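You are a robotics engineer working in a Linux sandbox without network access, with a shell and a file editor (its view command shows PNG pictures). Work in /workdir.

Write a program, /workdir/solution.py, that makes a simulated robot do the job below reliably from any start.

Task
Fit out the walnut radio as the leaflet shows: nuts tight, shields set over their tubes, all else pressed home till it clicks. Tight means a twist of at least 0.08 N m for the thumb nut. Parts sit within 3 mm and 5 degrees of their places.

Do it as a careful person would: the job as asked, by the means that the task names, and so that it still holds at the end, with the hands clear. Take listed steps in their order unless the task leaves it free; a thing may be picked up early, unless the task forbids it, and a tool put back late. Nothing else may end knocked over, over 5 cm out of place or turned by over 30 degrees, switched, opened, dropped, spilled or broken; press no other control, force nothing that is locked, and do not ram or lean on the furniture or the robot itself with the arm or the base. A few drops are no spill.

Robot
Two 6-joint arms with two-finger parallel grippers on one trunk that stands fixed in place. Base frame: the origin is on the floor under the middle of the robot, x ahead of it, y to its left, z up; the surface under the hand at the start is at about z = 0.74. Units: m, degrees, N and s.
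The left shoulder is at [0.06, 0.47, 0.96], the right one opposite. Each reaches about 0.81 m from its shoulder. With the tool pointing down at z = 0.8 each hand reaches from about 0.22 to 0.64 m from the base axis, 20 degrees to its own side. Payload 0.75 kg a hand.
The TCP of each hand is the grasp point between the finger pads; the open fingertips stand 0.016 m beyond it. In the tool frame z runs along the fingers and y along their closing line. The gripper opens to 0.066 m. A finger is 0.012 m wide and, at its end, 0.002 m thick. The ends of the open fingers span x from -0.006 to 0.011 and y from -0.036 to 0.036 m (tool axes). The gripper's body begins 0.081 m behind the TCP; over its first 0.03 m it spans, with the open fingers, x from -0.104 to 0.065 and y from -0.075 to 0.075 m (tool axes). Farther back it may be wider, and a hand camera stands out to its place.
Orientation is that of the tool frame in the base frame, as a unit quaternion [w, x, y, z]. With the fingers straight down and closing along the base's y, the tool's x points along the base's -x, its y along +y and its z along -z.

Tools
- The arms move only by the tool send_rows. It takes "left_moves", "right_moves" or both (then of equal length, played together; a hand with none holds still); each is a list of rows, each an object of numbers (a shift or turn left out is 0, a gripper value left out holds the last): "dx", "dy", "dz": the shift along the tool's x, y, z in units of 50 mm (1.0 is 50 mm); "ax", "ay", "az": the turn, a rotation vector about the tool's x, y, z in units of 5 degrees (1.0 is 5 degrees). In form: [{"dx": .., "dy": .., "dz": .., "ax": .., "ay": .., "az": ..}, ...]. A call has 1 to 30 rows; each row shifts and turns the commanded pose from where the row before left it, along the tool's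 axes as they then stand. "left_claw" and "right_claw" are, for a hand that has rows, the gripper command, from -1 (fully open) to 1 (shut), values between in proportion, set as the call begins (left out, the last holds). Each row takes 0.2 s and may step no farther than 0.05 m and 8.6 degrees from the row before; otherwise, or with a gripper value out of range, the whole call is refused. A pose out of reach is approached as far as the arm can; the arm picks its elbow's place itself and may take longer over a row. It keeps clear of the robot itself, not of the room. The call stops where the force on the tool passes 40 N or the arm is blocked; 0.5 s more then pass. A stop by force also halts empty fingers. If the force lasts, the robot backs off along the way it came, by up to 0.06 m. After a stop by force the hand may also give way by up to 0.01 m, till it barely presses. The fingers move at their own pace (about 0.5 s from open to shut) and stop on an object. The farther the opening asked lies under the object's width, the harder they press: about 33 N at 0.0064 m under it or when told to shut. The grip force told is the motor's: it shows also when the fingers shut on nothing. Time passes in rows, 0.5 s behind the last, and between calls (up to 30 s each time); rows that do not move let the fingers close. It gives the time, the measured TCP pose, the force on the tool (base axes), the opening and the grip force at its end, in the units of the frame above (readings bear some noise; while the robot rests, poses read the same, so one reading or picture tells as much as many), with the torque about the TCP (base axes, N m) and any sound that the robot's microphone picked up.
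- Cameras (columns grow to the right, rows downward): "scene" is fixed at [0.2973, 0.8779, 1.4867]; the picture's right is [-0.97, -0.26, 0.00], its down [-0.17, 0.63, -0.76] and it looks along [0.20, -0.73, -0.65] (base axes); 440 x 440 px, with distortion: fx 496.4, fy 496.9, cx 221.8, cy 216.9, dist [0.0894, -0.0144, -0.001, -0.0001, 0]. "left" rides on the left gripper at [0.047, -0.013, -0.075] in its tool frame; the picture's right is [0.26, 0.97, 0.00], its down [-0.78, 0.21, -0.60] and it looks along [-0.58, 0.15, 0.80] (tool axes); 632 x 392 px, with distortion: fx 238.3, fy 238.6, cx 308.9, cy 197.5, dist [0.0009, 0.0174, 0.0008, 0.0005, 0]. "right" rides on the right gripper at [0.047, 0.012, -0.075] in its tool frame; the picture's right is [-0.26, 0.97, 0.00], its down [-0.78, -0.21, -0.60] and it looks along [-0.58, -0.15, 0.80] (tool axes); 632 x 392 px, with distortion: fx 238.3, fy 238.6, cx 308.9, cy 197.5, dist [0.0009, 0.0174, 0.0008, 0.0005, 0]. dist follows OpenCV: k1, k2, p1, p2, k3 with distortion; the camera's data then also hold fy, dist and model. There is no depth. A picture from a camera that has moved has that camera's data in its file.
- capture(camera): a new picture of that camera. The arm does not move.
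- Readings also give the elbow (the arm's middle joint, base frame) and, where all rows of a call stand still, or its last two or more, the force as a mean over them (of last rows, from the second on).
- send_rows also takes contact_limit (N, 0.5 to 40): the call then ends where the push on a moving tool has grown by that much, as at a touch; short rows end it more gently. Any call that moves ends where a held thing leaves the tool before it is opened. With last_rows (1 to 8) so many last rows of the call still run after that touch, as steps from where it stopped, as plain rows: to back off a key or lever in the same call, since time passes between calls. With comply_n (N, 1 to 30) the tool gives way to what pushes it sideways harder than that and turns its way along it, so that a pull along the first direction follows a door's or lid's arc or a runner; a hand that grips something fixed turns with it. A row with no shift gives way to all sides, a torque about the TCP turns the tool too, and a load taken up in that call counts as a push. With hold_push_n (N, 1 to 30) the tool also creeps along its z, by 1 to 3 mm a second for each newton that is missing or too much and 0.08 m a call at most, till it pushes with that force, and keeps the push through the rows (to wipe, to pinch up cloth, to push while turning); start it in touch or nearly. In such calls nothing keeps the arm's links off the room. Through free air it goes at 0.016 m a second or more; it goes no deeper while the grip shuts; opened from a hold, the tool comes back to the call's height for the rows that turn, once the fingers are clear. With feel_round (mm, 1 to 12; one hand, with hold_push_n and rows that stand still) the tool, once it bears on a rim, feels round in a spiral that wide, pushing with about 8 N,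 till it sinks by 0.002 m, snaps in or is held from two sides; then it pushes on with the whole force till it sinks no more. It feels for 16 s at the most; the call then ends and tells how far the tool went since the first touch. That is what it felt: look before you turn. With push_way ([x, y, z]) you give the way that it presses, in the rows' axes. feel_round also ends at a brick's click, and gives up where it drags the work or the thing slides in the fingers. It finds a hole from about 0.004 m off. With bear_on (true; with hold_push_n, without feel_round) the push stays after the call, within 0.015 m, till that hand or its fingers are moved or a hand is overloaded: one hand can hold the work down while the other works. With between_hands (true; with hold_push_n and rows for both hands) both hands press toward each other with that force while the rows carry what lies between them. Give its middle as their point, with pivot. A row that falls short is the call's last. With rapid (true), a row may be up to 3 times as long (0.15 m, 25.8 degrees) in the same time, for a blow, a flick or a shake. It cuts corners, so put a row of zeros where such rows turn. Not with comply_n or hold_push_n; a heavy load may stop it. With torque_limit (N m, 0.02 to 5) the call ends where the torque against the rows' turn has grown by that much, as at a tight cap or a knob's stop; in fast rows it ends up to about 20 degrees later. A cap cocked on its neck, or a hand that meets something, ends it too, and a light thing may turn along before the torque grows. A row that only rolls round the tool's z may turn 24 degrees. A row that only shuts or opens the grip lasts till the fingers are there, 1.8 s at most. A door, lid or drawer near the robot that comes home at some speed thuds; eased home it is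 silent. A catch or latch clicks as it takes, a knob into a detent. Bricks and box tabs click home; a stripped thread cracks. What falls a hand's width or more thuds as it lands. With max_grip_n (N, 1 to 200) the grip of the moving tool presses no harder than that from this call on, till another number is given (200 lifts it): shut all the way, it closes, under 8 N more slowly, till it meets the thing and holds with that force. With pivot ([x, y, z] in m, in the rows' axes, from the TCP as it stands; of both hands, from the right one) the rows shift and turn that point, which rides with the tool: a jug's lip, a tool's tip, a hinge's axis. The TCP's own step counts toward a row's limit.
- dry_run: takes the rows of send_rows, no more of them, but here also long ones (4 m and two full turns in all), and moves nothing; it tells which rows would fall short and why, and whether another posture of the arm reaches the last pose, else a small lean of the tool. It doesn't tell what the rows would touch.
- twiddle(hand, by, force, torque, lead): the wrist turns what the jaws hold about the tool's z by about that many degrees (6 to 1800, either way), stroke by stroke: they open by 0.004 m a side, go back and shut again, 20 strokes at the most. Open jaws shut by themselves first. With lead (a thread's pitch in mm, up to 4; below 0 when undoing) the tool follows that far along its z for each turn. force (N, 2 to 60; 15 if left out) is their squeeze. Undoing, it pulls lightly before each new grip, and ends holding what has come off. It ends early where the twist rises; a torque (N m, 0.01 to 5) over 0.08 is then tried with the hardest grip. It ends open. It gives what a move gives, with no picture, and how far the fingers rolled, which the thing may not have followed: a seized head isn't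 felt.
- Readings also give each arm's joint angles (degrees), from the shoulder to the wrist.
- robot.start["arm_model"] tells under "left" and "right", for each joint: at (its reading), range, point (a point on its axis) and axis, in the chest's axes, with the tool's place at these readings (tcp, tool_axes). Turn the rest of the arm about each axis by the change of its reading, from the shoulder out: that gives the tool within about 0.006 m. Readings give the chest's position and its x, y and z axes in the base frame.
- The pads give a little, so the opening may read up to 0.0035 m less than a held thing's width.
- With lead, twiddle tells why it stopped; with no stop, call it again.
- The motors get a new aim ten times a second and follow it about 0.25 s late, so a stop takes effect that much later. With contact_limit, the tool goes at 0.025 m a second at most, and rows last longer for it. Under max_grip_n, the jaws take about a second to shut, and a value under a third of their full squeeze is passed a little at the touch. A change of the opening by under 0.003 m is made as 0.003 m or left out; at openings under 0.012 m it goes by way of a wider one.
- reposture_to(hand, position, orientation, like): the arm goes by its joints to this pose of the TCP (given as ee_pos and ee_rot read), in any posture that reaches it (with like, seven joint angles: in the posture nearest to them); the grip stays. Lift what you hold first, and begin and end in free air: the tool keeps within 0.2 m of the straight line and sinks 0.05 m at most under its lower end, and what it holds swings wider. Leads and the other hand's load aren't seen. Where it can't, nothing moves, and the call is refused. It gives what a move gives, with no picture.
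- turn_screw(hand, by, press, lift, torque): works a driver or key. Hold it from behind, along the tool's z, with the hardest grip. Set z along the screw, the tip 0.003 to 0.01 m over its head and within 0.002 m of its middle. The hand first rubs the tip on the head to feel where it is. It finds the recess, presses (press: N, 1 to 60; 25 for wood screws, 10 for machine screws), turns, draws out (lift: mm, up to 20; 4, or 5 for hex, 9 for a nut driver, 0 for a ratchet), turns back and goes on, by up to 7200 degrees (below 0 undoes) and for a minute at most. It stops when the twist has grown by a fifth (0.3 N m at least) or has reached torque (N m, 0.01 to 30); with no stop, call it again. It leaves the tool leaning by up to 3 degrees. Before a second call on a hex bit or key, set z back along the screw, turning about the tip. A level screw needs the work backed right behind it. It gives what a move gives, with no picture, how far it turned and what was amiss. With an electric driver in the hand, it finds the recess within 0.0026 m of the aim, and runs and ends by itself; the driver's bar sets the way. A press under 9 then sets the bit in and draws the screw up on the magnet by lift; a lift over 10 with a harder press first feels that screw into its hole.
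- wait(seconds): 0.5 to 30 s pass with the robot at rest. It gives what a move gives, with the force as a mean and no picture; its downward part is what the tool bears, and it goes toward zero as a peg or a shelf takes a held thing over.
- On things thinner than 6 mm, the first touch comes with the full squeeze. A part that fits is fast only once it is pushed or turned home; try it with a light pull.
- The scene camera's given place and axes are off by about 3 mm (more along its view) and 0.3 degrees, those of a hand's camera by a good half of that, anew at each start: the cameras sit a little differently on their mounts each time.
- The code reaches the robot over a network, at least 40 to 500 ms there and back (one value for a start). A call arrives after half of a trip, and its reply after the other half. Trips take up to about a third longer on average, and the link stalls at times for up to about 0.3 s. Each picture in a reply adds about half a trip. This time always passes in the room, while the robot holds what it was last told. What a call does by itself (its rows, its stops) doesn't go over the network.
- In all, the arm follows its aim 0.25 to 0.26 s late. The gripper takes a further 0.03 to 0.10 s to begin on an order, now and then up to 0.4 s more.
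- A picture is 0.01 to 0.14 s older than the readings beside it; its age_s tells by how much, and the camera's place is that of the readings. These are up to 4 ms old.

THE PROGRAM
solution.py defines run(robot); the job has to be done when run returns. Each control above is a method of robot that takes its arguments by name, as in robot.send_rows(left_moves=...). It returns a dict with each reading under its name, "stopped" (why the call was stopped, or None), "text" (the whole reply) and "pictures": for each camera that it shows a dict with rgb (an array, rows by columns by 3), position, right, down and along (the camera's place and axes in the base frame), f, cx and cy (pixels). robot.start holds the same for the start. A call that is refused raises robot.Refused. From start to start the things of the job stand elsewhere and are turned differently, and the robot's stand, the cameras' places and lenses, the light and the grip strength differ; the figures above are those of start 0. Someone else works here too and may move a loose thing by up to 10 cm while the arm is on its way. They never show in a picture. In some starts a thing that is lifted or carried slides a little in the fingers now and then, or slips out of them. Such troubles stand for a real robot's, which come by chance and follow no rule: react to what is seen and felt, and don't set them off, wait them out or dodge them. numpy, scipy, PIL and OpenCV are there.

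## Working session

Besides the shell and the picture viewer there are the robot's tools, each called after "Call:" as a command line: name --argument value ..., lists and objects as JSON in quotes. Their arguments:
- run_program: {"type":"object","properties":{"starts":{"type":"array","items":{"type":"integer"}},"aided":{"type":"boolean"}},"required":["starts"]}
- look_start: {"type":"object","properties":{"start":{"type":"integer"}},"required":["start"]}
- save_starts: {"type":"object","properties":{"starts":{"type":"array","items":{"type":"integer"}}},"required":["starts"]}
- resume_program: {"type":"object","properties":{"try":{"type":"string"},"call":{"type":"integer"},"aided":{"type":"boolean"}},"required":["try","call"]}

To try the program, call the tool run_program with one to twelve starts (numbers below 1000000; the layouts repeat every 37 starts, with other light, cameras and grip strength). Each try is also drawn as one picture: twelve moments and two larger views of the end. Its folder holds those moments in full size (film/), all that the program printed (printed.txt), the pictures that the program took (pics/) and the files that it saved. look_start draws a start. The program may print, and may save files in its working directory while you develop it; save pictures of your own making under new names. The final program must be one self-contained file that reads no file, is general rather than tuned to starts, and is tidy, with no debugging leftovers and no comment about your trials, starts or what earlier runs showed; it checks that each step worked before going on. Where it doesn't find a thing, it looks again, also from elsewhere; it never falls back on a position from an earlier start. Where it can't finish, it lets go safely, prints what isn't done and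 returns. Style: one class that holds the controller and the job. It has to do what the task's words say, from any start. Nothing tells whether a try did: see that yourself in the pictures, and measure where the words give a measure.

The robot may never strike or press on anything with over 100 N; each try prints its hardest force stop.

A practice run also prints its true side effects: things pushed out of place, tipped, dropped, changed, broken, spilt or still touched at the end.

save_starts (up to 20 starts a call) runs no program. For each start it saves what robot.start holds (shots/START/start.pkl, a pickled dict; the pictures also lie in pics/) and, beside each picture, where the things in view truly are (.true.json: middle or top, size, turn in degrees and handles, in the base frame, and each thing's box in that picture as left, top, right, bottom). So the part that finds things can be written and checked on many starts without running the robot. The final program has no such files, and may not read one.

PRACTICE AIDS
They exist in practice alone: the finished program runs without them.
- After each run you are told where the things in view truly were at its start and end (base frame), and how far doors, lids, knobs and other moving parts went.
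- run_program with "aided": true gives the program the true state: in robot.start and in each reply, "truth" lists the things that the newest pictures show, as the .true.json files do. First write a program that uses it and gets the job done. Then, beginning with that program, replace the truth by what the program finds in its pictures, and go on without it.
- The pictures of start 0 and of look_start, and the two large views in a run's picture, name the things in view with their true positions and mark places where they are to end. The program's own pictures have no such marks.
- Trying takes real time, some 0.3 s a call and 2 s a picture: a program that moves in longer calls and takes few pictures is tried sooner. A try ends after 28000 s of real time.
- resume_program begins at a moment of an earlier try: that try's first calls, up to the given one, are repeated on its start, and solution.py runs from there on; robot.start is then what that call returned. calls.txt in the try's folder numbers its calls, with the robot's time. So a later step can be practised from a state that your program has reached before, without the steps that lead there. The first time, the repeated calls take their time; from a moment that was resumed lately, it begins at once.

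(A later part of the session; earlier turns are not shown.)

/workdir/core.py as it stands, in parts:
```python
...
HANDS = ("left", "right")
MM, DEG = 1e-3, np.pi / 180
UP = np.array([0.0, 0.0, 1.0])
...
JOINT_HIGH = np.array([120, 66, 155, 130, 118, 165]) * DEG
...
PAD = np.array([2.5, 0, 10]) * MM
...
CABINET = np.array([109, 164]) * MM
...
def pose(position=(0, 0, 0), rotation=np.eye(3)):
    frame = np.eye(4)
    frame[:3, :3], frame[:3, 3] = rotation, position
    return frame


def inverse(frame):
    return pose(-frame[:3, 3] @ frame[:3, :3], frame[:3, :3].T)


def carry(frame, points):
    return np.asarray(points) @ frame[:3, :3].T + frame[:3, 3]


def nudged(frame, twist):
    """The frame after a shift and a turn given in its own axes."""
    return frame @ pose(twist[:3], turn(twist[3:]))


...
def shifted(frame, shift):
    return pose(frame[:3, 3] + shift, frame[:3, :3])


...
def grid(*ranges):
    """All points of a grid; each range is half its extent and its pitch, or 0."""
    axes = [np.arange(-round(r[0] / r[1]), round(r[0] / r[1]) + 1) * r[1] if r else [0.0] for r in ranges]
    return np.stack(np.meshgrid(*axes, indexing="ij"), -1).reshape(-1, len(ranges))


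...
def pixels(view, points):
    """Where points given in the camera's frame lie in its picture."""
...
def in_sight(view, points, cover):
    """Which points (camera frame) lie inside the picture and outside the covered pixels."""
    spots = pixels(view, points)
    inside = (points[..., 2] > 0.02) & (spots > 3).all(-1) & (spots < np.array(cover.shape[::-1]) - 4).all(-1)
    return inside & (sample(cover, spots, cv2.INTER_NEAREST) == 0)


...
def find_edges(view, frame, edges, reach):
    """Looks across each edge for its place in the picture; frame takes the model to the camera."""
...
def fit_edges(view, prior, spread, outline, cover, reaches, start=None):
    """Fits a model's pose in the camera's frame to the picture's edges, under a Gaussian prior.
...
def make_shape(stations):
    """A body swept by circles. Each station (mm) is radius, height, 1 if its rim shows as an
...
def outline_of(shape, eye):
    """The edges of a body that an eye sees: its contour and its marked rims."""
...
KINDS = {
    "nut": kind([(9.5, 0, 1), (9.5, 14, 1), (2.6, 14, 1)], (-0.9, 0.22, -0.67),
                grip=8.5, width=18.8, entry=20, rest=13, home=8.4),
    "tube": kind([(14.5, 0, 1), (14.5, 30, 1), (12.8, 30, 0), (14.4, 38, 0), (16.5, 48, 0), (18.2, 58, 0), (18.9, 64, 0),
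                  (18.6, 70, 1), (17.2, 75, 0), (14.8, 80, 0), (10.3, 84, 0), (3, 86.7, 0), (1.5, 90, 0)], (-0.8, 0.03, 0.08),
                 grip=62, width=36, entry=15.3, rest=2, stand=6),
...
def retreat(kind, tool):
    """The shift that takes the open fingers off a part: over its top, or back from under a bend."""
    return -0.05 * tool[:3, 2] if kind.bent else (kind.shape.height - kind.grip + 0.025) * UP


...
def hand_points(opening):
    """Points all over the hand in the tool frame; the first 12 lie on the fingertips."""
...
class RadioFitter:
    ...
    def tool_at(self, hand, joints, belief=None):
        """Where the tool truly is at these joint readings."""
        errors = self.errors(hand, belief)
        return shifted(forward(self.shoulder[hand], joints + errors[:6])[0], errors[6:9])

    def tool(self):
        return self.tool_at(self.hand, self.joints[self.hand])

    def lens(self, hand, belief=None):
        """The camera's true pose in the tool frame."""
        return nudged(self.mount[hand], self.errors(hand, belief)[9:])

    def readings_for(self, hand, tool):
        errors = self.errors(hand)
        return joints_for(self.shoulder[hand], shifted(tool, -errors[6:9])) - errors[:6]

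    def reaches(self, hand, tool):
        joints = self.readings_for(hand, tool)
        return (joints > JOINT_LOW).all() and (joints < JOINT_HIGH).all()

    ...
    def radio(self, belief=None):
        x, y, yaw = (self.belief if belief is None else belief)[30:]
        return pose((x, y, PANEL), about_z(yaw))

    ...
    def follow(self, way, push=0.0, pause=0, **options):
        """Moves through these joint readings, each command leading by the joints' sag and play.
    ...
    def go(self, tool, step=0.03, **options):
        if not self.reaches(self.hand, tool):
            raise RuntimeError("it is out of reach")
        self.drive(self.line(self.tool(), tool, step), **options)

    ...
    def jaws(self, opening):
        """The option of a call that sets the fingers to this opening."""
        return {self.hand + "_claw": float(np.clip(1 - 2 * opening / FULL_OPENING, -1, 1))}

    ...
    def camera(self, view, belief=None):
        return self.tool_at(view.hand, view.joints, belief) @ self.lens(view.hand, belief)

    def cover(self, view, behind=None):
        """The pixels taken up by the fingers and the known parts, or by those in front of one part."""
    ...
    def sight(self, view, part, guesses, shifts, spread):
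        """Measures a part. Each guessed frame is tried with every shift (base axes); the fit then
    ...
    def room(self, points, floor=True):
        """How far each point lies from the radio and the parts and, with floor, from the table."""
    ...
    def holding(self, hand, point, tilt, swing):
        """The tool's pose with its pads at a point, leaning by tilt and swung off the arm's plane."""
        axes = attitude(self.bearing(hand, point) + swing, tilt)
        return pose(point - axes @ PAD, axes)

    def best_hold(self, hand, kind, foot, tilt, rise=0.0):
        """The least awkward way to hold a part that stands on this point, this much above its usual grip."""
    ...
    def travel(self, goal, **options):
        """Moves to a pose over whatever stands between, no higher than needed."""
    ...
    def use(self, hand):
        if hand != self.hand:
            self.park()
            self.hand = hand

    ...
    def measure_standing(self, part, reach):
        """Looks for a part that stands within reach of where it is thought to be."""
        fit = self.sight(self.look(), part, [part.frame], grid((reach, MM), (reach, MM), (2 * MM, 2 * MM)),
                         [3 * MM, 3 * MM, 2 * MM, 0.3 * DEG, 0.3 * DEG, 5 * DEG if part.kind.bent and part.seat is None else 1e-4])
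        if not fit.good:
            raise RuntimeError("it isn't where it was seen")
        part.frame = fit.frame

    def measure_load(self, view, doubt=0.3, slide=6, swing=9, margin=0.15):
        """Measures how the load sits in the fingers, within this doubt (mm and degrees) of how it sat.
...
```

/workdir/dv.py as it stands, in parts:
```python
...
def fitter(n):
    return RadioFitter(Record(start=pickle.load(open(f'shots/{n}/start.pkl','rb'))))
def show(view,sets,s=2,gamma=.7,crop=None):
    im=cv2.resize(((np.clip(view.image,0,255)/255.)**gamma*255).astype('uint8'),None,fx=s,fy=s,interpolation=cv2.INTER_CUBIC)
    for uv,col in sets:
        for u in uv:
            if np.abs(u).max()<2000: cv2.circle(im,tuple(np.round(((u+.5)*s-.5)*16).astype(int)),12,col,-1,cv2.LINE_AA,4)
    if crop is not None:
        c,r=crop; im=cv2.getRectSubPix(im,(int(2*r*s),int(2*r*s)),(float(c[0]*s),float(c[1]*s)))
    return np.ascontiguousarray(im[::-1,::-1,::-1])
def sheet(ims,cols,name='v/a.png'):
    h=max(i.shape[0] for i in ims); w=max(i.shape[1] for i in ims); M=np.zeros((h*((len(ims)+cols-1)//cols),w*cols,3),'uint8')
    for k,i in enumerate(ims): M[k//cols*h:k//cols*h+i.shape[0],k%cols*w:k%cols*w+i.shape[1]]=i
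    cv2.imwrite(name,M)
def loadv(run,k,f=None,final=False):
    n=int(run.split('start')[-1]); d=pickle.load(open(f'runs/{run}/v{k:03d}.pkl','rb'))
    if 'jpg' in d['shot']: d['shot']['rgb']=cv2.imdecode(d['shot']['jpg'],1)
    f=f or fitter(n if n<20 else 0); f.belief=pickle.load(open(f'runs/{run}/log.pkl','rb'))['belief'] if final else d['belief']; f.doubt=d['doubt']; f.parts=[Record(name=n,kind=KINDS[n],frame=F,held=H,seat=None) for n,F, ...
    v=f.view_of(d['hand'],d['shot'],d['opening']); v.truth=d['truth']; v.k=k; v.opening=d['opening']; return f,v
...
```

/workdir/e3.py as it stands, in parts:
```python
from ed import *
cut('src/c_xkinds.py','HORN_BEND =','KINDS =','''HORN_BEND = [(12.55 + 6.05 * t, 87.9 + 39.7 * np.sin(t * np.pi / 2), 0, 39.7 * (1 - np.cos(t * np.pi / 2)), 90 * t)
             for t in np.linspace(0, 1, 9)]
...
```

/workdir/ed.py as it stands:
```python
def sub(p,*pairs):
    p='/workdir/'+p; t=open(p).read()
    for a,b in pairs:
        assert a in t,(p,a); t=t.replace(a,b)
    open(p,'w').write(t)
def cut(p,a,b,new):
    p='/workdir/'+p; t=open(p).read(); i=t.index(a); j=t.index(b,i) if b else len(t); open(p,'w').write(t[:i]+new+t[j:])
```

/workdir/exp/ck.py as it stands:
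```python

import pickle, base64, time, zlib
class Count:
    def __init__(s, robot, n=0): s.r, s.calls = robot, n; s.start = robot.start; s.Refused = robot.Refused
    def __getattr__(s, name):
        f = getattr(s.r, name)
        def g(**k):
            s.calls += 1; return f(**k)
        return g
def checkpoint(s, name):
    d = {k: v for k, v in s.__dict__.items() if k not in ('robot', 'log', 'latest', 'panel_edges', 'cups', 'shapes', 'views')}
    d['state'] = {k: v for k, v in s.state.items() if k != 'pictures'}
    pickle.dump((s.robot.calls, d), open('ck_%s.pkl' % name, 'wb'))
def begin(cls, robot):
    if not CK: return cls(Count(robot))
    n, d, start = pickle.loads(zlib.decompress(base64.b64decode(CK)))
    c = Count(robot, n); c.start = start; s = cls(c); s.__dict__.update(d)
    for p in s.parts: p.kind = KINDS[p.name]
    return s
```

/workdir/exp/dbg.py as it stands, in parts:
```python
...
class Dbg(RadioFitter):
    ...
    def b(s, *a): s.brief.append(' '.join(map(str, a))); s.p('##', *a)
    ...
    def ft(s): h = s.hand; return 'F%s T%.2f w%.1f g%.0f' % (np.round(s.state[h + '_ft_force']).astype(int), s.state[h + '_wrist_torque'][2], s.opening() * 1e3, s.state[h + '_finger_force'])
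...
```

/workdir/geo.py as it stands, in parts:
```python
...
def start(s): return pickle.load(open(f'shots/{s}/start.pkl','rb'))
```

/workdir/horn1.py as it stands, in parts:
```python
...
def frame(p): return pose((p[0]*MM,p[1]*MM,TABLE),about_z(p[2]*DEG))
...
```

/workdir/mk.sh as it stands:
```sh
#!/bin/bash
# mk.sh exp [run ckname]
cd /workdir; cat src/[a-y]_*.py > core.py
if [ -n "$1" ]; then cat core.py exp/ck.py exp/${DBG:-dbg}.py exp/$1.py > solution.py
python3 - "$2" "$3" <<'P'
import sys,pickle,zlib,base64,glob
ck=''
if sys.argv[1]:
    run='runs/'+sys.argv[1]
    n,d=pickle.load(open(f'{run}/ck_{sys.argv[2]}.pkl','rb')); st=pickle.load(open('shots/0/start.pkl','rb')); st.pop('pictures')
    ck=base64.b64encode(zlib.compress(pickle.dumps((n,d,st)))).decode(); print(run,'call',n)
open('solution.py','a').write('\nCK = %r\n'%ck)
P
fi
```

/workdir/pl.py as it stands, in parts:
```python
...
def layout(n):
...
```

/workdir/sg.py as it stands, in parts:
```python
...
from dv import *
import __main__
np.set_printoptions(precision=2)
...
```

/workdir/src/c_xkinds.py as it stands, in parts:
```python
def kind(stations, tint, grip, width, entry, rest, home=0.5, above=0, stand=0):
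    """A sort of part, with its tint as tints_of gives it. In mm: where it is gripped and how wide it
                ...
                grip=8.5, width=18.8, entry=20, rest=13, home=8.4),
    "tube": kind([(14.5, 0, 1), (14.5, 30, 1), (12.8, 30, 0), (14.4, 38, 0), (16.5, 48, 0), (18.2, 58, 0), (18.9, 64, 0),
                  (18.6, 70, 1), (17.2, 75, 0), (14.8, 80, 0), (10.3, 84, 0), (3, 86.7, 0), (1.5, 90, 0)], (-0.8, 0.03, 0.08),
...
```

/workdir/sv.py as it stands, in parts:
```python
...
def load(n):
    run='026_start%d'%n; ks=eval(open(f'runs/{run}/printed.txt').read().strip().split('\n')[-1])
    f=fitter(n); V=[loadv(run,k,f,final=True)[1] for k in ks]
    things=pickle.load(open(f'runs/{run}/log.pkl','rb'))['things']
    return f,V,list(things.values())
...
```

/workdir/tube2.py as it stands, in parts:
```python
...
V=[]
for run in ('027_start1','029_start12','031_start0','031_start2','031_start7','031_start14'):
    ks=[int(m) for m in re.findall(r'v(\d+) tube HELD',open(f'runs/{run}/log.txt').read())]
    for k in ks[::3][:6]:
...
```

View /workdir/v/a.png

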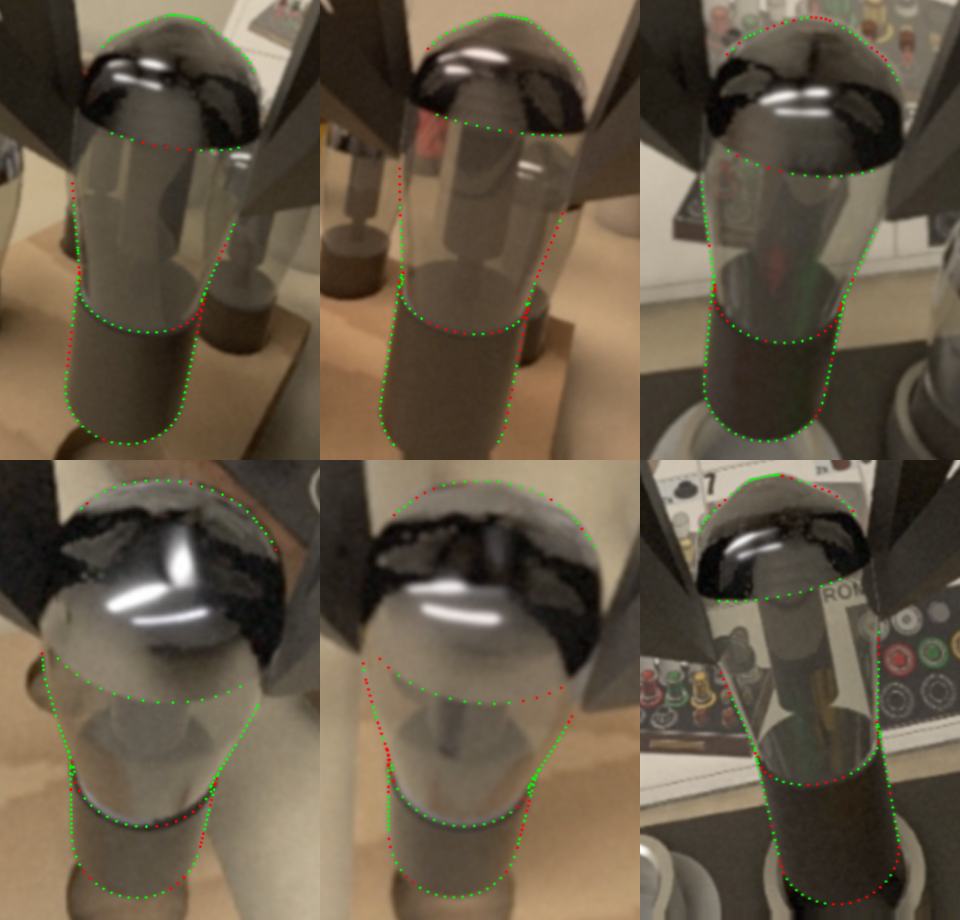

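```bash
cd /workdir; python3 - <<'E'
from ed import *
cut('src/c_xkinds.py','    "tube": kind(','                 grip=62','''    "tube": kind([(14.5, 0, 1), (14.5, 29.3, 1), (14, 29.3, 0), (15.3, 38, 0), (17.05, 48, 0), (18.5, 58, 0), (19, 65, 0),
                  (18.8, 70.9, 1), (18, 75, 0), (16.6, 80, 0), (13.5, 84, 0), (8.1, 87.5, 0), (3.1, 90, 0)], (-0.8, 0.03, 0.08),
''')
E
./mk.sh; cat > shp.py <<'E'
from dv import *
import re,sys
from scipy.spatial import cKDTree
np.set_printoptions(precision=2)
def refine(name,st,fixed=(),runs=('027_start1','031_start0','031_start2','031_start7'),n=10,pics=4):
    keys=sorted({(c,s[c]) for s in st for c in (0,1)}-{(1,0)}-set(fixed)); p0=np.array([k[1] for k in keys],float); N=len(keys)
    def stations(x):
        m=dict(zip(keys,p0+x)); return [(m.get((0,s[0]),s[0]),m.get((1,s[1]),s[1]),s[2]) for s in st]
    shape=lambda x: make_shape(stations(x)); V=[]
    for run in runs:
        L=re.findall(r'v(\d+) (\w* ?%s) (HELD| sc)'%name,open(f'runs/{run}/log.txt').read().replace(' '+name,'  '+name) if ' ' not in name and name!='coil' else open(f'runs/{run}/log.txt').read())
        for k,nm,_ in L[::max(1,len(L)//n)|1][:n]:
            f,v=loadv(run,int(k)); T=f.tool_at(v.hand,v.joints); nm=nm.strip()
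            p=f.load if f.load and f.load.name==nm else min([p for p in f.parts if p.name==nm],key=lambda p:np.linalg.norm(p.frame[:2,3]-T[:2,3])); F0=T@p.held if p is f.load else p.frame
            r=f.sight(v,p,[F0],grid((.01,MM),(.01,MM),(2*MM,MM)),[3*MM,3*MM,2*MM,1*DEG,1*DEG,1e-4])
            if r.share>.4: V.append([v,inverse(f.camera(v))@r.frame,f.cover(v,p),r.share,p is f.load,inverse(f.camera(v))@pose(r.frame[:3,3])])
    print(name,len(V),'%.3f'%np.mean([v[3] for v in V])); x=np.zeros(N)
    for reach in (4,3,3,2,2,2):
        S=shape(x); Sd=[(shape(x+d),shape(x-d)) for d in np.eye(N)*.07]; H=np.eye(N)*4; g=4*x.copy()
        for w in V:
            v,F,cov,_,held,up=w; a=1.5 if held else .2; spread=np.diag([3*MM,3*MM,3*MM,a*DEG,a*DEG,1e-4])**2
            r=fit_edges(v,up,spread,lambda eye:outline_of(S,eye),cov,(reach,2),F); w[1]=F=r.frame; w[3]=r.share; eye=inverse(F)[:3,3]
            e=outline_of(S,eye); e=e[in_sight(v,carry(F,e[:,:3]),cov)]; fd,ac,tr=find_edges(v,F,e,reach); uv=pixels(v,carry(F,e[:,:3])); m=((uv-fd)*ac).sum(1)
            def off(s):
                u=pixels(v,carry(F,outline_of(s,eye)[:,:3])); d,i=cKDTree(u).query(uv); return ((u[i]-uv)*ac).sum(1)*(d<1)
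            J=np.array([(off(a)-off(b))/.14 for a,b in Sd]).T
            Jp=np.array([((pixels(v,carry(nudged(F,d),e[:,:3]))-uv)*ac).sum(1) for d in np.diag([MM]*3+[DEG]*3)[:5]*.1]).T*10
            W=tr/(1+(m/(reach/4))**2); A=np.c_[J,Jp]; HH=A.T@(A*W[:,None]); gg=A.T@(W*m); K=HH[:N,N:]@np.linalg.inv(HH[N:,N:]+np.diag([.1,.1,.1,.5/a**2,.5/a**2]))
            H+=HH[:N,:N]-K@HH[N:,:N]; g+=gg[:N]-K@gg[N:]
        x=x-1.4*np.linalg.solve(H,g)
    print('  -> %.3f'%np.mean([v[3] for v in V]),[(round(float(a),1),round(float(b),1),c) for a,b,c in stations(x)],flush=True); ims=[]
    for v,F,cov,*_ in sorted(V,key=lambda w:w[3])[1::len(V)//pics][:pics]:
        e=outline_of(S,inverse(F)[:3,3]); e=e[in_sight(v,carry(F,e[:,:3]),cov)]; found,across,trust=find_edges(v,F,e,2); uv=pixels(v,carry(F,e[:,:3])); hit=(np.abs(((uv-found)*across).sum(1))<.8)&(trust>0); R=np.ptp(uv,axis=0).max()/2+8
        ims.append(show(v,[(uv[hit],(0,255,0)),(uv[~hit],(255,0,0))],s=160/R,gamma=.5,crop=((uv.min(0)+uv.max(0))/2,R)))
    return ims
if __name__=='__main__':
    print({t['name']:t['size'] for t in loadv('031_start7',200)[1].truth})
    ims=refine('dial',[(27,0,1),(27,2.1,0),(15,9.6,0),(15,21.6,1),(13.5,23.1,0),(6,24,0)],[(0,27),(1,24)])
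    ims+=refine('knob',[(13.1,0,1),(13.1,21.9,1),(11.5,23,0),(6,24,0)],[(0,13.1),(1,24)])
    ims+=refine('driver',[(23.9,0,1),(23.9,25,0),(22.5,26.7,1),(14.1,26.7,0),(14.1,45.8,0),(13.8,46.1,1),(10.9,46.1,1)],[(0,23.9)])
    sheet(ims,4)
E
time python3 shp.py
```

```text
{'walnut radio': [0.328, 0.218, 0.08], 'tube shield': [0.048, 0.047, 0.1], 'thumb nut': [0.019, 0.019, 0.014], 'radio tube': [0.038, 0.038, 0.09], 'red coil': [0.035, 0.035, 0.062], 'green coil': [0.035, 0.035, 0.062], 'yellow coil': [0.035, 0.035, 0.062], 'tuning dial': [0.054, 0.051, 0.024], 'small knob': [0.026, 0.026, 0.024]}
dial 30 0.757
  -> 0.724 [(27.0, 0.0, 1), (27.0, 1.8, 0), (14.9, 9.5, 0), (14.9, 21.8, 1), (12.9, 23.3, 0), (6.0, 24.0, 0)]
knob 30 0.783
  -> 0.779 [(13.1, 0.0, 1), (13.1, 22.3, 1), (11.9, 23.4, 0), (6.0, 24.0, 0)]
driver 6 0.736
  -> 0.783 [(23.9, 0.0, 1), (23.9, 24.2, 0), (23.2, 26.6, 1), (14.0, 26.6, 0), (14.0, 45.9, 0), (13.9, 45.7, 1), (11.0, 45.7, 1)]
real	0m10.739s
user	0m11.179s
sys	0m0.300s
```

View /workdir/v/a.png

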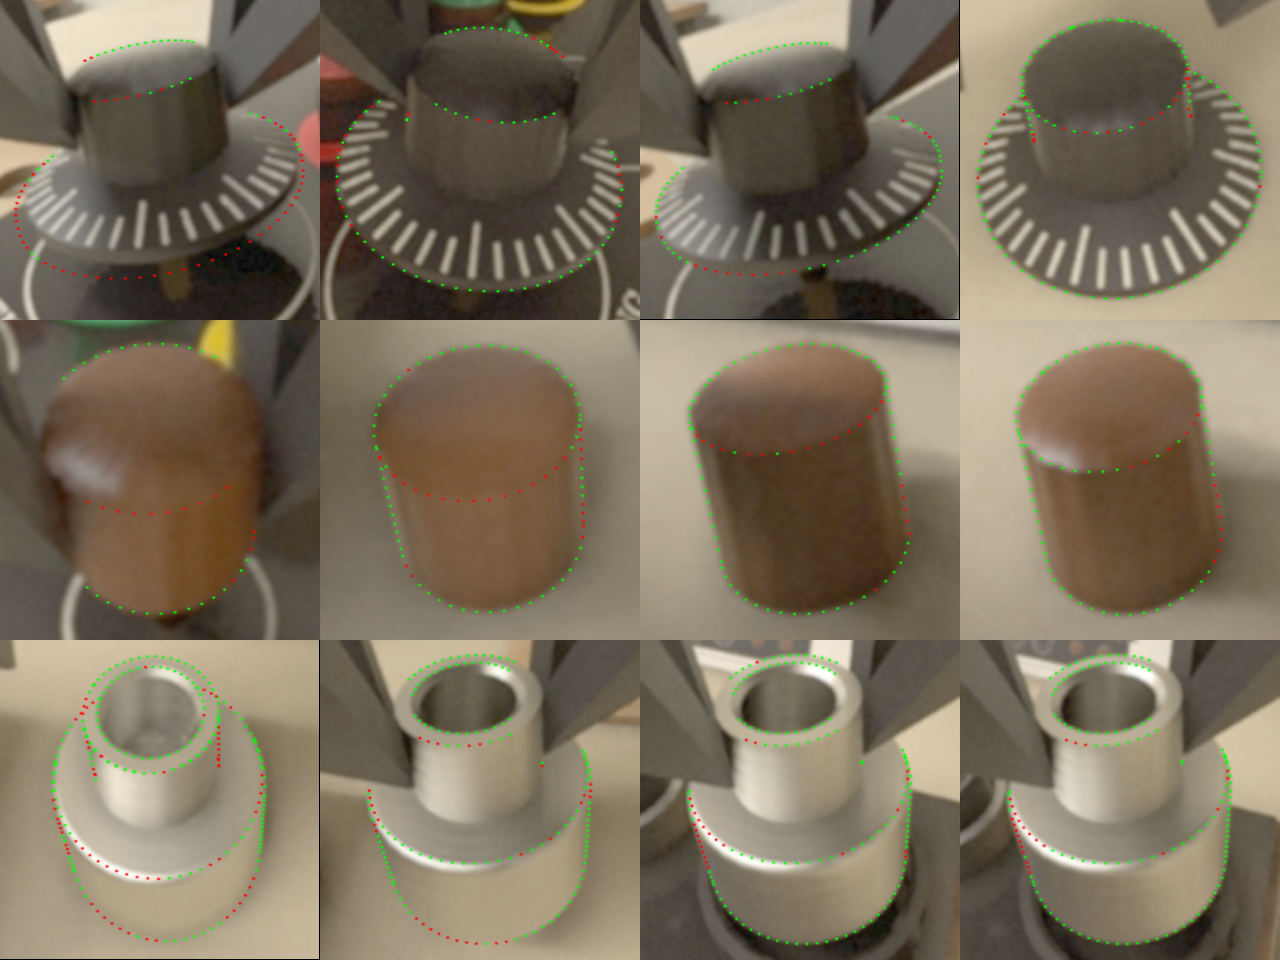

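```bash
cd /workdir; sed -n '/521 TAKE dial/,/TRUE dial/p' runs/031_start7/log.txt | grep -E "v[0-9]+ dial|TRUE" | cut -c1-170; cat > hv.py <<'E'
import sys
from dv import *
ims=[]; run=sys.argv[1]; gam=float(sys.argv[3]) if len(sys.argv)>3 else .5
for k in eval(sys.argv[2]):
    f,v=loadv(run,k); p=f.load; f.measure_load(v); F=inverse(f.lens(v.hand))@p.held
    e=outline_of(p.kind.shape,inverse(F)[:3,3]); e=e[in_sight(v,carry(F,e[:,:3]),f.cover(v,p))]
    found,across,trust=find_edges(v,F,e,2); uv=pixels(v,carry(F,e[:,:3])); hit=(np.abs(((uv-found)*across).sum(1))<.8)&(trust>0); R=np.ptp(uv,axis=0).max()/2+12
    print(k,p.held[:3,3]*1e3,p.held[:3,2])
    ims.append(show(v,[(uv[hit],(0,255,0)),(uv[~hit],(255,0,0))],s=200/R,gamma=gam,crop=((uv.min(0)+uv.max(0))/2,R))[40:-40])
sheet(ims,3)
E
python3 hv.py 031_start7 "[140,141,142,143,144,146]"
```

```text
 524  v138 dial  sc0.51 sh0.74 n104 d[-1.5  2.7  0.1] lean[0.  0.2]
 526  v139 dial  sc0.54 sh0.73 n101 d[0.  0.4 0.2] lean[0.1 0.3]
 531  v140 dial HELD sc0.44 sh0.87 n68 d[0.  0.7 0.6] lean[-0.  -0.5] | sc0.64 sh0.86 n67 d[0.  0.7 0.6] lean[-0.1 -0.6]
 533  v141 dial HELD sc0.47 sh0.64 n50 d[-0.  -0.1 -0. ] lean[-0.  -0.2] | sc0.49 sh0.59 n48 d[ 0.3  0.2 -0.3] lean[ 1.1 -0.9]
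 535  v142 dial HELD sc0.49 sh0.64 n50 d[-0.  -0.1 -0. ] lean[ 0.1 -0.1] | sc0.49 sh0.57 n46 d[ 0.1  0.  -0.1] lean[ 1.2 -0.4]
 537  v143 dial HELD sc0.49 sh0.49 n38 d[0.1 0.2 0. ] lean[-0.1 -0.2] | sc0.51 sh0.71 n55 d[ 0.4  0.5 -0.1] lean[1.3 2.4]
 547  v144 dial HELD sc0.48 sh0.72 n56 d[-0.  0.  0.] lean[0.3 0.4] | sc0.56 sh0.73 n57 d[-0.  0.  0.] lean[0.3 0.3]
 552  v145 dial HELD sc0.47 sh0.69 n54 d[-0. -0.  0.] lean[0.2 0.2] | sc0.57 sh0.71 n55 d[-0. -0.  0.] lean[0.3 0.2]
 559  v146 dial HELD sc0.46 sh0.71 n55 d[-0.  -0.1  0. ] lean[0.  0.3] | sc0.56 sh0.71 n55 d[-0.  -0.1  0.1] lean[-0.   0.4]
 575  v147 dial  sc0.49 sh0.58 n79 d[0.2 0.5 0.1] lean[0.3 0.2]
 576 TRUE dial [-2.3 -0.8  1. ] -46.0
140 [10.2974  0.1739 25.1813] [-0.4718 -0.0049 -0.8817]
141 [10.1837  0.1003 25.2752] [-0.4607 -0.0033 -0.8875]
142 [10.2621  0.1305 25.2266] [-0.4602 -0.003  -0.8878]
143 [ 9.7682  0.13   25.6653] [-0.5103  0.0019 -0.86  ]
144 [ 9.7425  0.1832 25.6399] [-0.5096  0.0016 -0.8604]
146 [ 9.7767  0.1652 25.5552] [-0.5114  0.0022 -0.8593]
```

View /workdir/v/a.png

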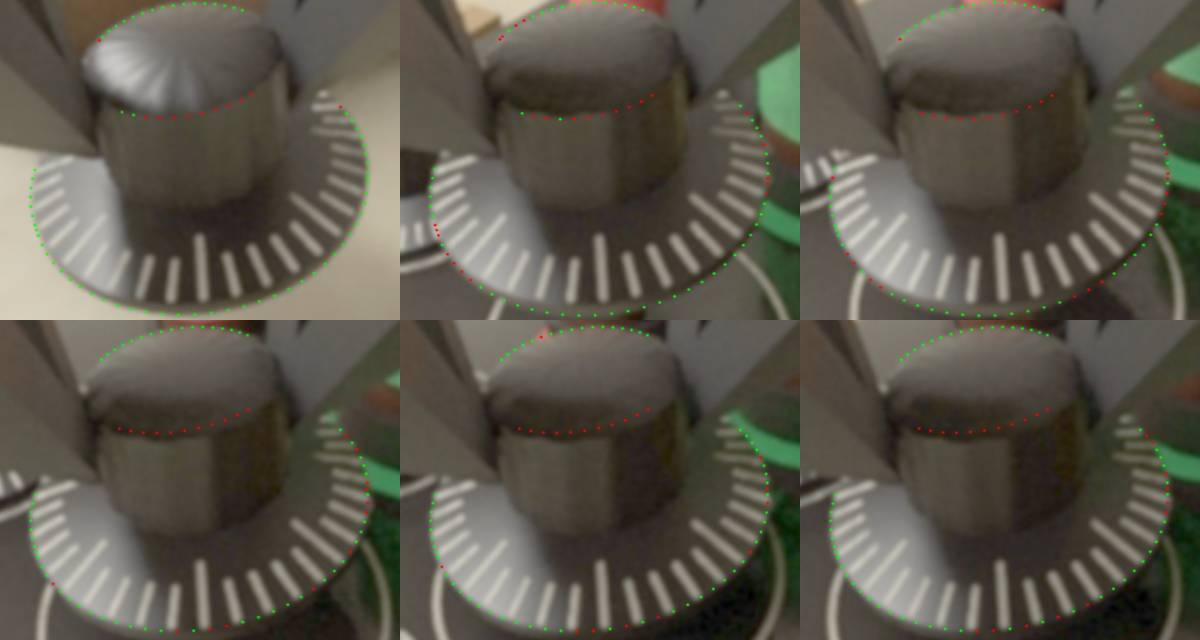

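```bash
cd /workdir; cat > ckl.py <<'E'
from dv import *
def ck(run,name):
    n,d=pickle.load(open(f'runs/{run}/ck_{name}.pkl','rb')); f=fitter(0); f.__dict__.update(d)
    for p in f.parts: p.kind=KINDS[p.name]
    return f
E
cat > kb2.py <<'E'
from ckl import *
np.set_printoptions(precision=0)
for run,c in (('031_start2','00'),('031_start7','00')):
  for drop in (None,'driver'):
    f=ck(run,c); k=max([p for p in f.parts if p.name=='knob'],key=lambda p:p.frame[0,3]); f.parts=[p for p in f.parts if p.name!=drop]; kind=k.kind
    print(run,drop,k.frame[:3,3]*1e3,carry(inverse(f.radio()),k.frame[:3,3])*1e3,[(p.name,(p.frame[:2,3]*1e3).round()) for p in f.parts if p is not k and np.linalg.norm(p.frame[:2,3]-k.frame[:2,3])<.25 and p.name in('driver','horn','knob')])
    print('   ',np.arange(0,76,7.5))
    for rise in (0.007,):
      for t in range(28,57,4):
        row=[]
        for s in np.arange(0,76,7.5):
            T=f.holding('right',k.frame[:3,3]+(kind.grip+rise)*UP,t*DEG,s*DEG); poses=[T,shifted(T,retreat(kind,T)),shifted(T,.04*UP)]
            if not all(f.reaches('right',x) for x in poses): row.append('   .'); continue
            row.append('%4.0f'%(1e3*min(f.room(carry(x,hand_points(.04)))[12:].min() for x in poses)))
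        print(t,' '.join(row))
E
python3 kb2.py
```

```text
031_start2 None [648. -89. 740.] [ 171. -109.  -60.] [('driver', array([ 606., -194.])), ('horn', array([ 729., -269.]))]
    [ 0.  8. 15. 22. 30. 38. 45. 52. 60. 68. 75.]
28    .    .    .    .    .    .    .    .    .    .    .
32    .    .    .    .    .    .    .    .    .    .    .
36  -15   -9    .    .    .    .    .    .    .    .    .
40  -20  -14  -11   -9    .    .    .    .    .    .    .
44  -21  -14  -13  -10    .    .    .    .    .    .    .
48    .    .  -14  -12    .    .    .    .    .    .    .
52    .    .  -16  -20  -17    .    .    .    .    .    .
56    .    .  -18  -20  -18    .    .    .    .    .    .
031_start2 driver [648. -89. 740.] [ 171. -109.  -60.] [('horn', array([ 729., -269.]))]
    [ 0.  8. 15. 22. 30. 38. 45. 52. 60. 68. 75.]
28    .    .    .    .    .    .    .    .    .    .    .
32    .    .    .    .    .    .    .    .    .    .    .
36  -15   -9    .    .    .    .    .    .    .    .    .
40  -20  -14  -11   -9    .    .    .    .    .    .    .
44  -21  -14  -13  -10    .    .    .    .    .    .    .
48    .    .  -14  -12    .    .    .    .    .    .    .
52    .    .  -16  -13   -9    .    .    .    .    .    .
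56    .    .  -18  -14  -10    .    .    .    .    .    .
031_start7 None [645. -71. 740.] [ 157. -108.  -60.] [('knob', array([ 582., -167.])), ('driver', array([ 609., -230.])), ('horn', array([ 729., -266.]))]
    [ 0.  8. 15. 22. 30. 38. 45. 52. 60. 68. 75.]
28    .    .    .    .    .    .    .    .    .    .    .
32    .    .    .    .    .    .    .    .    .    .    .
36    .    .    .    .    .    .    .    .    .    .    .
40    .    .    .    .    .    .    .    .    .    .    .
44  -26  -19  -19    .    .    .    .    .    .    .    .
48  -27  -23  -23    .    .    .    .    .    .    .    .
52    .    .  -24  -24    .    .    .    .    .    .    .
56    .    .  -29  -27    .    .    .    .    .    .    .
031_start7 driver [645. -71. 740.] [ 157. -108.  -60.] [('knob', array([ 582., -167.])), ('horn', array([ 729., -266.]))]
    [ 0.  8. 15. 22. 30. 38. 45. 52. 60. 68. 75.]
28    .    .    .    .    .    .    .    .    .    .    .
32    .    .    .    .    .    .    .    .    .    .    .
36    .    .    .    .    .    .    .    .    .    .    .
40    .    .    .    .    .    .    .    .    .    .    .
44  -26  -19  -19    .    .    .    .    .    .    .    .
48  -27  -23  -23    .    .    .    .    .    .    .    .
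52    .    .  -24  -24    .    .    .    .    .    .    .
56    .    .  -29  -27    .    .    .    .    .    .    .
```

```bash
cd /workdir; python3 - <<'E'
import pickle
s=pickle.load(open('shots/2/start.pkl','rb')); m=s['arm_model']['right']
for k,v in m.items(): print(k,v)
E
grep -rn "66" old/src*/a_head.py | head -5; cat arm2.py | head -30
```

```text
at [50.13, 5.7, 0.0, 79.59, -0.02, 95.59, 49.88]
range [[-175.0, 175.0], [-104.0, 70.0], [0.0, 0.0], [2.0, 178.0], [-175.0, 175.0], [-105.0, 126.0], [-175.0, 175.0]]
point [[0.06, -0.47, -0.0481], [0.06, -0.47, 0.0], [0.06, -0.47, 0.0], [0.1171, -0.4016, 0.2926], [0.2449, -0.2487, 0.309], [0.3088, -0.1722, 0.3172], [0.3078, -0.1734, 0.2125]]
axis [[0.0, 0.0, 1.0], [-0.7675, 0.6411, 0.0], [0.0, 0.0, 0.0], [-0.7675, 0.6411, 0.0], [0.6389, 0.7649, 0.082], [-0.7674, 0.6411, -0.0004], [-0.0096, -0.0121, -0.9999]]
slides [False, False, False, False, False, False, False]
tcp [0.307, -0.1746, 0.1175]
tool_axes [[-1.0, -0.0034, 0.0088], [-0.0035, 0.9999, -0.0121], [-0.0088, -0.0121, -0.9999]]
old/src1/a_head.py:23:JOINT_HIGH = np.array([120, 66, 150, 100, 120, 165]) * DEG
old/src1/a_head.py:36:FULL_OPENING = 0.066
old/src2/a_head.py:24:JOINT_HIGH = np.array([120, 66, 155, 130, 118, 165]) * DEG
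old/src2/a_head.py:47:              ((30, -28, -100), (65, 28, -66)), ((-106, -27, -135), (-32, 27, -81)))
old/src2/a_head.py:48:FULL_OPENING = 0.066
from arm1 import *
for h in('left','right'):
    d=[x for x in D if x['h']==h]
    for x in d: x['A']=fk(h,x['q'],True)[2]
    # reported camera against read tool
    def r0(v): return np.ravel([np.r_[(x['p']+x['R']@v[:3]+v[3:6]-x['cp'])*1e3,3*np.degrees(logm(expm(v[9:12])@x['R']@R0@expm(v[6:9])@x['cR'].T))] for x in d])
    R0=d[0]['R'].T@d[0]['cR']; s=least_squares(r0,np.zeros(12)); print(h,s.x[:6]*1e3,np.degrees(s.x[9:]),s.fun.reshape(-1,6).std(0)); print((R0@expm(s.x[6:9])).T); R1=R0@expm(s.x[6:9]); c1=s.x[:3]
    def res(v):
        o=[]
        for x in d:
            p,R=x['p'],x['R']
            for j in range(5,-1,-1):
                o_,a=x['A'][j]; Rj=expm(a*v[j]); p=o_+Rj@(p-o_); R=Rj@R
            p=p+v[6:9]+R@(c1+v[9:12]); R=R@R1@expm(v[12:15])
            o.append(np.r_[(p-x['tp'])*1e3,np.degrees(logm(R@x['tR'].T))*3])
        return np.r_[np.ravel(o),v*np.r_[[5]*6,[10]*3,[100]*3,[200]*3]]
    s=least_squares(res,np.zeros(15)); r=s.fun[:-15].reshape(-1,6); v=s.x
    print('rms mm',r[:,:3].std(0),'deg',r[:,3:].std(0)/3); print('  dq',np.degrees(v[:6]),'t',v[6:9]*1e3,'he',v[9:12]*1e3,np.degrees(v[12:15]))
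```

```bash
cd /workdir; ./mk.sh; sed -i 's/^from ckl import \*/from ckl import *\nJOINT_HIGH[1]=69*DEG/; s/range(28,57,4)/range(24,57,4)/; s/(None,.driver.)/("driver",)/' kb2.py; python3 kb2.py
cat > exp/k1.py <<'E'
JOINT_HIGH[1] = 69.3 * DEG
def run(robot):
    s = begin(Dbg, robot); s.use('right'); k = max([p for p in s.parts if p.name == 'knob'], key=lambda p: p.frame[0, 3])
    s.travel(s.holding('right', k.frame[:3, 3] + .07 * UP, 34 * DEG, 0), **s.jaws(.05)); s.measure_standing(k, .016); out = [str(k.frame[:3, 3] * 1e3)]
    for tilt, swing in ((30, 0), (33, 0), (40, 0), (33, 10), (36, 18), (42, 25), (48, 30)):
        at = lambda h: s.holding('right', k.frame[:3, 3] + h * MM * UP, tilt * DEG, swing * DEG)
        if not s.reaches('right', at(50)): out.append('%d/%d far' % (tilt, swing)); continue
        s.travel(at(62)); s.go(at(50), .006); s.go(at(50), .006); what = 'free'
        for h in range(47, 10, -3):
            if not s.reaches('right', at(h)): what = 'limit'; break
            s.follow([s.readings_for('right', at(h))], push=.01); now = (carry(s.tool(), PAD)[2] - k.frame[2, 3]) * 1e3
            if now > h + 5: what = 'blocked'; break
        P = hand_points(.05); g = s.room(carry(s.tool(), P))[12:]
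        out.append('%d/%d %s h%.1f gap%.1f at%s %s' % (tilt, swing, what, now, g.min() * 1e3, P[12:][g.argmin()] * 1e3, s.ft())); s.p(tilt, swing, (inverse(s.radio()) @ s.tool()).round(5).tolist()); s.go(at(62), .008)
    print('\n'.join(out))
E
./mk.sh k1 031_start2 00
```

```text
031_start2 driver [648. -89. 740.] [ 171. -109.  -60.] [('horn', array([ 729., -269.]))]
    [ 0.  8. 15. 22. 30. 38. 45. 52. 60. 68. 75.]
24    .    .    .    .    .    .    .    .    .    .    .
28    .    .    .    .    .    .    .    .    .    .    .
32   -9   -9    .    .    .    .    .    .    .    .    .
36  -15   -9   -8   -8    .    .    .    .    .    .    .
40  -20  -14  -11   -9    .    .    .    .    .    .    .
44  -21  -14  -13  -10   -7    .    .    .    .    .    .
48    .    .  -14  -12   -8    .    .    .    .    .    .
52    .    .  -16  -13   -9    .    .    .    .    .    .
56    .    .  -18  -14  -10    .    .    .    .    .    .
031_start7 driver [645. -71. 740.] [ 157. -108.  -60.] [('knob', array([ 582., -167.])), ('horn', array([ 729., -266.]))]
    [ 0.  8. 15. 22. 30. 38. 45. 52. 60. 68. 75.]
24    .    .    .    .    .    .    .    .    .    .    .
28    .    .    .    .    .    .    .    .    .    .    .
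32    .    .    .    .    .    .    .    .    .    .    .
36    .    .    .    .    .    .    .    .    .    .    .
40  -22  -16  -16    .    .    .    .    .    .    .    .
44  -26  -19  -19  -19    .    .    .    .    .    .    .
48  -27  -23  -23  -21    .    .    .    .    .    .    .
52    .    .  -24  -24    .    .    .    .    .    .    .
56    .    .  -29  -27  -22    .    .    .    .    .    .
runs/031_start2 call 56
```

Call:
resume_program --try "031_start2" --call 56 --aided true

```text
start 2: the program ran to its end; ended at 259 s after 71 calls; force stops 0; side effects: none; picture: runs/032_start2/film.png
truly, at the start (base frame, m): walnut radio middle [0.484, 0.036, 0.78], turned -93.0 degrees; tube shield middle [0.614, 0.275, 0.79], turned -104.0 degrees; tube shield middle [0.648, 0.365, 0.79], turned -70.0 degrees; thumb nut middle [0.596, -0.306, 0.747], turned -92.0 degrees; thumb nut middle [0.485, -0.332, 0.747], turned -95.0 degrees; radio tube middle [0.386, 0.358, 0.791], turned -103.0 degrees; radio tube middle [0.455, 0.342, 0.791], turned -103.0 degrees; radio tube middle [0.37, 0.29, 0.791], turned -103.0 degrees; radio tube middle [0.439, 0.274, 0.791], turned -103.0 degrees; red coil middle [0.563, 0.485, 0.771], turned -73.0 degrees; green coil middle [0.452, 0.478, 0.771], turned -58.0 degrees; yellow coil middle [0.545, 0.371, 0.771], turned -121.0 degrees; tuning dial middle [0.378, -0.195, 0.752], turned -76.0 degrees; tuning dial middle [0.385, -0.299, 0.752], turned -87.0 degrees; small knob middle [0.645, -0.081, 0.752], turned -84.0 degrees; small knob middle [0.467, -0.253, 0.752], turned -59.0 degrees
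truly, at the end (base frame, m): walnut radio middle [0.484, 0.035, 0.78], turned -93.0 degrees; tube shield middle [0.614, 0.275, 0.79], turned -104.0 degrees; tube shield middle [0.648, 0.365, 0.79], turned -70.0 degrees; thumb nut middle [0.596, -0.306, 0.747], turned -92.0 degrees; thumb nut middle [0.485, -0.332, 0.747], turned -95.0 degrees; radio tube middle [0.386, 0.358, 0.791], turned -103.0 degrees; radio tube middle [0.455, 0.342, 0.791], turned -103.0 degrees; radio tube middle [0.37, 0.29, 0.791], turned -103.0 degrees; radio tube middle [0.439, 0.274, 0.791], turned -103.0 degrees; red coil middle [0.563, 0.485, 0.771], turned -73.0 degrees; green coil middle [0.452, 0.478, 0.771], turned -58.0 degrees; yellow coil middle [0.545, 0.371, 0.771], turned -121.0 degrees; tuning dial middle [0.378, -0.195, 0.752], turned -76.0 degrees; tuning dial middle [0.385, -0.299, 0.752], turned -87.0 degrees; small knob middle [0.645, -0.081, 0.752], turned -84.0 degrees; small knob middle [0.467, -0.253, 0.752], turned -59.0 degrees
[645.9 -87.9 738.1]
30/0 limit h29.6 gap-0.2 at[ 20.  49. -36.] F[-12  -8   1] T-0.03 w50.0 g0
33/0 blocked h47.8 gap13.9 at[ 16.  45. -28.] F[4 3 0] T-0.02 w50.0 g0
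40/0 blocked h41.3 gap-3.4 at[ 65.  14. -66.] F[-2 -1  9] T0.10 w50.0 g0
33/10 blocked h31.8 gap-1.5 at[ 65.  28. -66.] F[-1 -1  6] T-0.07 w49.8 g0
36/18 blocked h34.0 gap-1.0 at[ 20.  49. -36.] F[-1 -2  6] T0.09 w49.8 g0
42/25 blocked h38.2 gap-1.3 at[ 24.  53. -40.] F[4 0 9] T0.27 w50.1 g1
48/30 blocked h43.0 gap-1.4 at[ 24.  53. -40.] F[-7 -3  4] T-0.09 w49.8 g0
```

```bash
cd /workdir; cat > kb3.py <<'E'
from ckl import *
JOINT_HIGH[1]=68*DEG
for run in ('031_start2','031_start7'):
    f=ck(run,'00'); k=max([p for p in f.parts if p.name=='knob'],key=lambda p:p.frame[0,3]); kind=k.kind; b=f.belief.copy()
    f.parts=[p for p in f.parts if p is k or p.name in('driver','horn')]
    for s in ((0,0),(-20,0),(-28,0),(-35,0),(-30,17),(-25,25),(-17,30),(0,35)):
        f.belief=b.copy(); f.belief[30:32]+=np.array(s)*MM; out=[]
        for rise in (0,.005):
            h=min((f.best_hold('right',kind,k.frame[:3,3],t*DEG,rise) for t in range(24,57,4)),key=lambda h:h.cost); T=f.holding('right',k.frame[:3,3]+(kind.grip+rise)*UP,h.tilt,h.swing)
            out.append('cost %.1f tilt %.0f swing %.0f gap %.0f'%(h.cost,h.tilt/DEG,h.swing/DEG,1e3*f.room(carry(T,hand_points(.04)))[12:].min()))
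        print(run,s,' | '.join(out))
E
python3 kb3.py
```

```text
031_start2 (0, 0) cost 39.4 tilt 36 swing 15 gap -10 | cost 43.6 tilt 48 swing 30 gap -10
031_start2 (-20, 0) cost 14.1 tilt 36 swing 15 gap 1 | cost 19.0 tilt 36 swing 15 gap 1
031_start2 (-28, 0) cost 13.8 tilt 36 swing 15 gap 1 | cost 17.7 tilt 36 swing 15 gap 1
031_start2 (-35, 0) cost 13.8 tilt 36 swing 15 gap 1 | cost 17.7 tilt 36 swing 15 gap 1
031_start2 (-30, 17) cost 13.8 tilt 36 swing 15 gap 1 | cost 17.7 tilt 36 swing 15 gap 1
031_start2 (-25, 25) cost 13.3 tilt 36 swing 0 gap 1 | cost 17.7 tilt 36 swing 15 gap 1
031_start2 (-17, 30) cost 13.1 tilt 36 swing 0 gap 1 | cost 16.0 tilt 36 swing 0 gap 2
031_start2 (0, 35) cost 31.2 tilt 40 swing 15 gap -7 | cost 35.3 tilt 44 swing 15 gap -7
031_start7 (0, 0) cost 88.8 tilt 44 swing 15 gap -23 | cost 84.2 tilt 44 swing 15 gap -21
031_start7 (-20, 0) cost 35.9 tilt 44 swing 15 gap -9 | cost 40.9 tilt 44 swing 15 gap -9
031_start7 (-28, 0) cost 25.0 tilt 44 swing 15 gap -5 | cost 30.0 tilt 44 swing 15 gap -5
031_start7 (-35, 0) cost 19.1 tilt 44 swing 15 gap -2 | cost 22.0 tilt 48 swing 15 gap -1
031_start7 (-30, 17) cost 20.9 tilt 44 swing 15 gap -3 | cost 21.7 tilt 44 swing 15 gap -1
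031_start7 (-25, 25) cost 27.6 tilt 44 swing 15 gap -6 | cost 29.2 tilt 44 swing 15 gap -5
031_start7 (-17, 30) cost 39.4 tilt 40 swing 0 gap -10 | cost 42.9 tilt 40 swing 0 gap -10
031_start7 (0, 35) cost 58.4 tilt 44 swing 15 gap -16 | cost 63.4 tilt 44 swing 15 gap -16
```

```bash
cd /workdir; cat > kb3.py <<'E'
from ckl import *
JOINT_HIGH[1]=68*DEG
for run in ('031_start2','031_start7'):
    f=ck(run,'00'); k=max([p for p in f.parts if p.name=='knob'],key=lambda p:p.frame[0,3]); kind=k.kind; b=f.belief.copy(); all_=f.parts
    for u in (0,20,40,60,80):
        f.belief=b.copy(); v=u/2.1*MM; f.belief[30:]+=(-v,0,-v*.11/.105**2); out=[]
        f.parts=[]; near=min((f.room(p.frame[None,:3,3]+.01*UP,False)[0]-p.kind.shape.radius,p.name) for p in all_)
        f.parts=[p for p in all_ if p is k or p.name in('driver','horn')]
        h=min((f.best_hold('right',kind,k.frame[:3,3],t*DEG) for t in range(24,57,4)),key=lambda h:h.cost); T=f.holding('right',k.frame[:3,3]+(kind.grip)*UP,h.tilt,h.swing); g=f.room(carry(T,hand_points(.04)))[12:]
        print(run,u,'cost %.1f tilt %.0f swing %.0f gap %.0f'%(h.cost,h.tilt/DEG,h.swing/DEG,1e3*g.min()),hand_points(.04)[12+g.argmin()]*1e3,near)
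E
python3 kb3.py; cat > pk.py <<'E'
from pl import *
JOINT_HIGH[1]=68*DEG
for n in range(20):
    f=layout(n); P=f.parts; out=[]
    for p in P:
        f.parts=[p]; loc=carry(inverse(f.radio()),p.frame[:3,3])*1e3
        if np.linalg.norm(np.maximum(np.abs(loc[:2])-CABINET*1e3,0))>90: continue
        c=min(f.best_hold(h,p.kind,p.frame[:3,3],t*DEG).cost for h in HANDS for t in range(0,61,8))
        if c>4.5: out.append('%s(%.0f,%.0f)=%.0f'%(p.name,loc[0],loc[1],c))
    print(n,f.belief[30:32].round(3),' '.join(out),flush=True)
E
time python3 pk.py
```

```text
031_start2 0 cost 39.4 tilt 36 swing 15 gap -10 [ 28.  48. -48.] (np.float64(0.03440740921260861), 'driver')
031_start2 20 cost 13.8 tilt 36 swing 15 gap 1 [ 65.     -28.     -77.3333] (np.float64(0.042517111068608594), 'driver')
031_start2 40 cost 9.5 tilt 36 swing 0 gap 3 [ 65.      28.     -88.6667] (np.float64(0.03970776412200948), 'tube')
031_start2 60 cost 2.7 tilt 36 swing 0 gap 11 [ 0. 20. -8.] (np.float64(0.03447678132079053), 'tube')
031_start2 80 cost 2.7 tilt 36 swing 0 gap 11 [ 0. 20. -8.] (np.float64(0.028985050455934764), 'tube')
031_start7 0 cost 88.8 tilt 44 swing 15 gap -23 [ 24.  48. -44.] (np.float64(0.025423433065816153), 'knob')
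031_start7 20 cost 40.6 tilt 48 swing 15 gap -10 [ 20.  48. -64.] (np.float64(0.017167623147785478), 'knob')
031_start7 40 cost 17.4 tilt 44 swing 15 gap -1 [  65.   28. -100.] (np.float64(0.0275875881094807), 'knob')
031_start7 60 cost 4.1 tilt 44 swing 15 gap 9 [ 28.  60. -84.] (np.float64(0.04009334317990204), 'dial')
031_start7 80 cost 3.1 tilt 40 swing 0 gap 11 [ 0. 20. -8.] (np.float64(0.03404432819441777), 'dial')
0 [0.551 0.059] 
1 [0.492 0.038] 
2 [0.484 0.036] knob(167,-108)=44
3 [0.565 0.041] 
4 [0.501 0.055] 
5 [0.519 0.043] 
6 [0.512 0.057] 
7 [0.478 0.035] knob(153,-108)=86
8 [0.483 0.037] 
9 [0.5   0.057] 
10 [0.547 0.054] 
11 [0.531 0.036] 
12 [0.551 0.052] 
13 [0.537 0.044] 
14 [ 0.567 -0.048] 
15 [0.545 0.049] 
16 [0.54  0.136] 
17 [0.496 0.05 ] 
18 [0.551 0.042] 
19 [0.543 0.063] 
real	0m13.526s
user	0m13.609s
sys	0m0.068s
```

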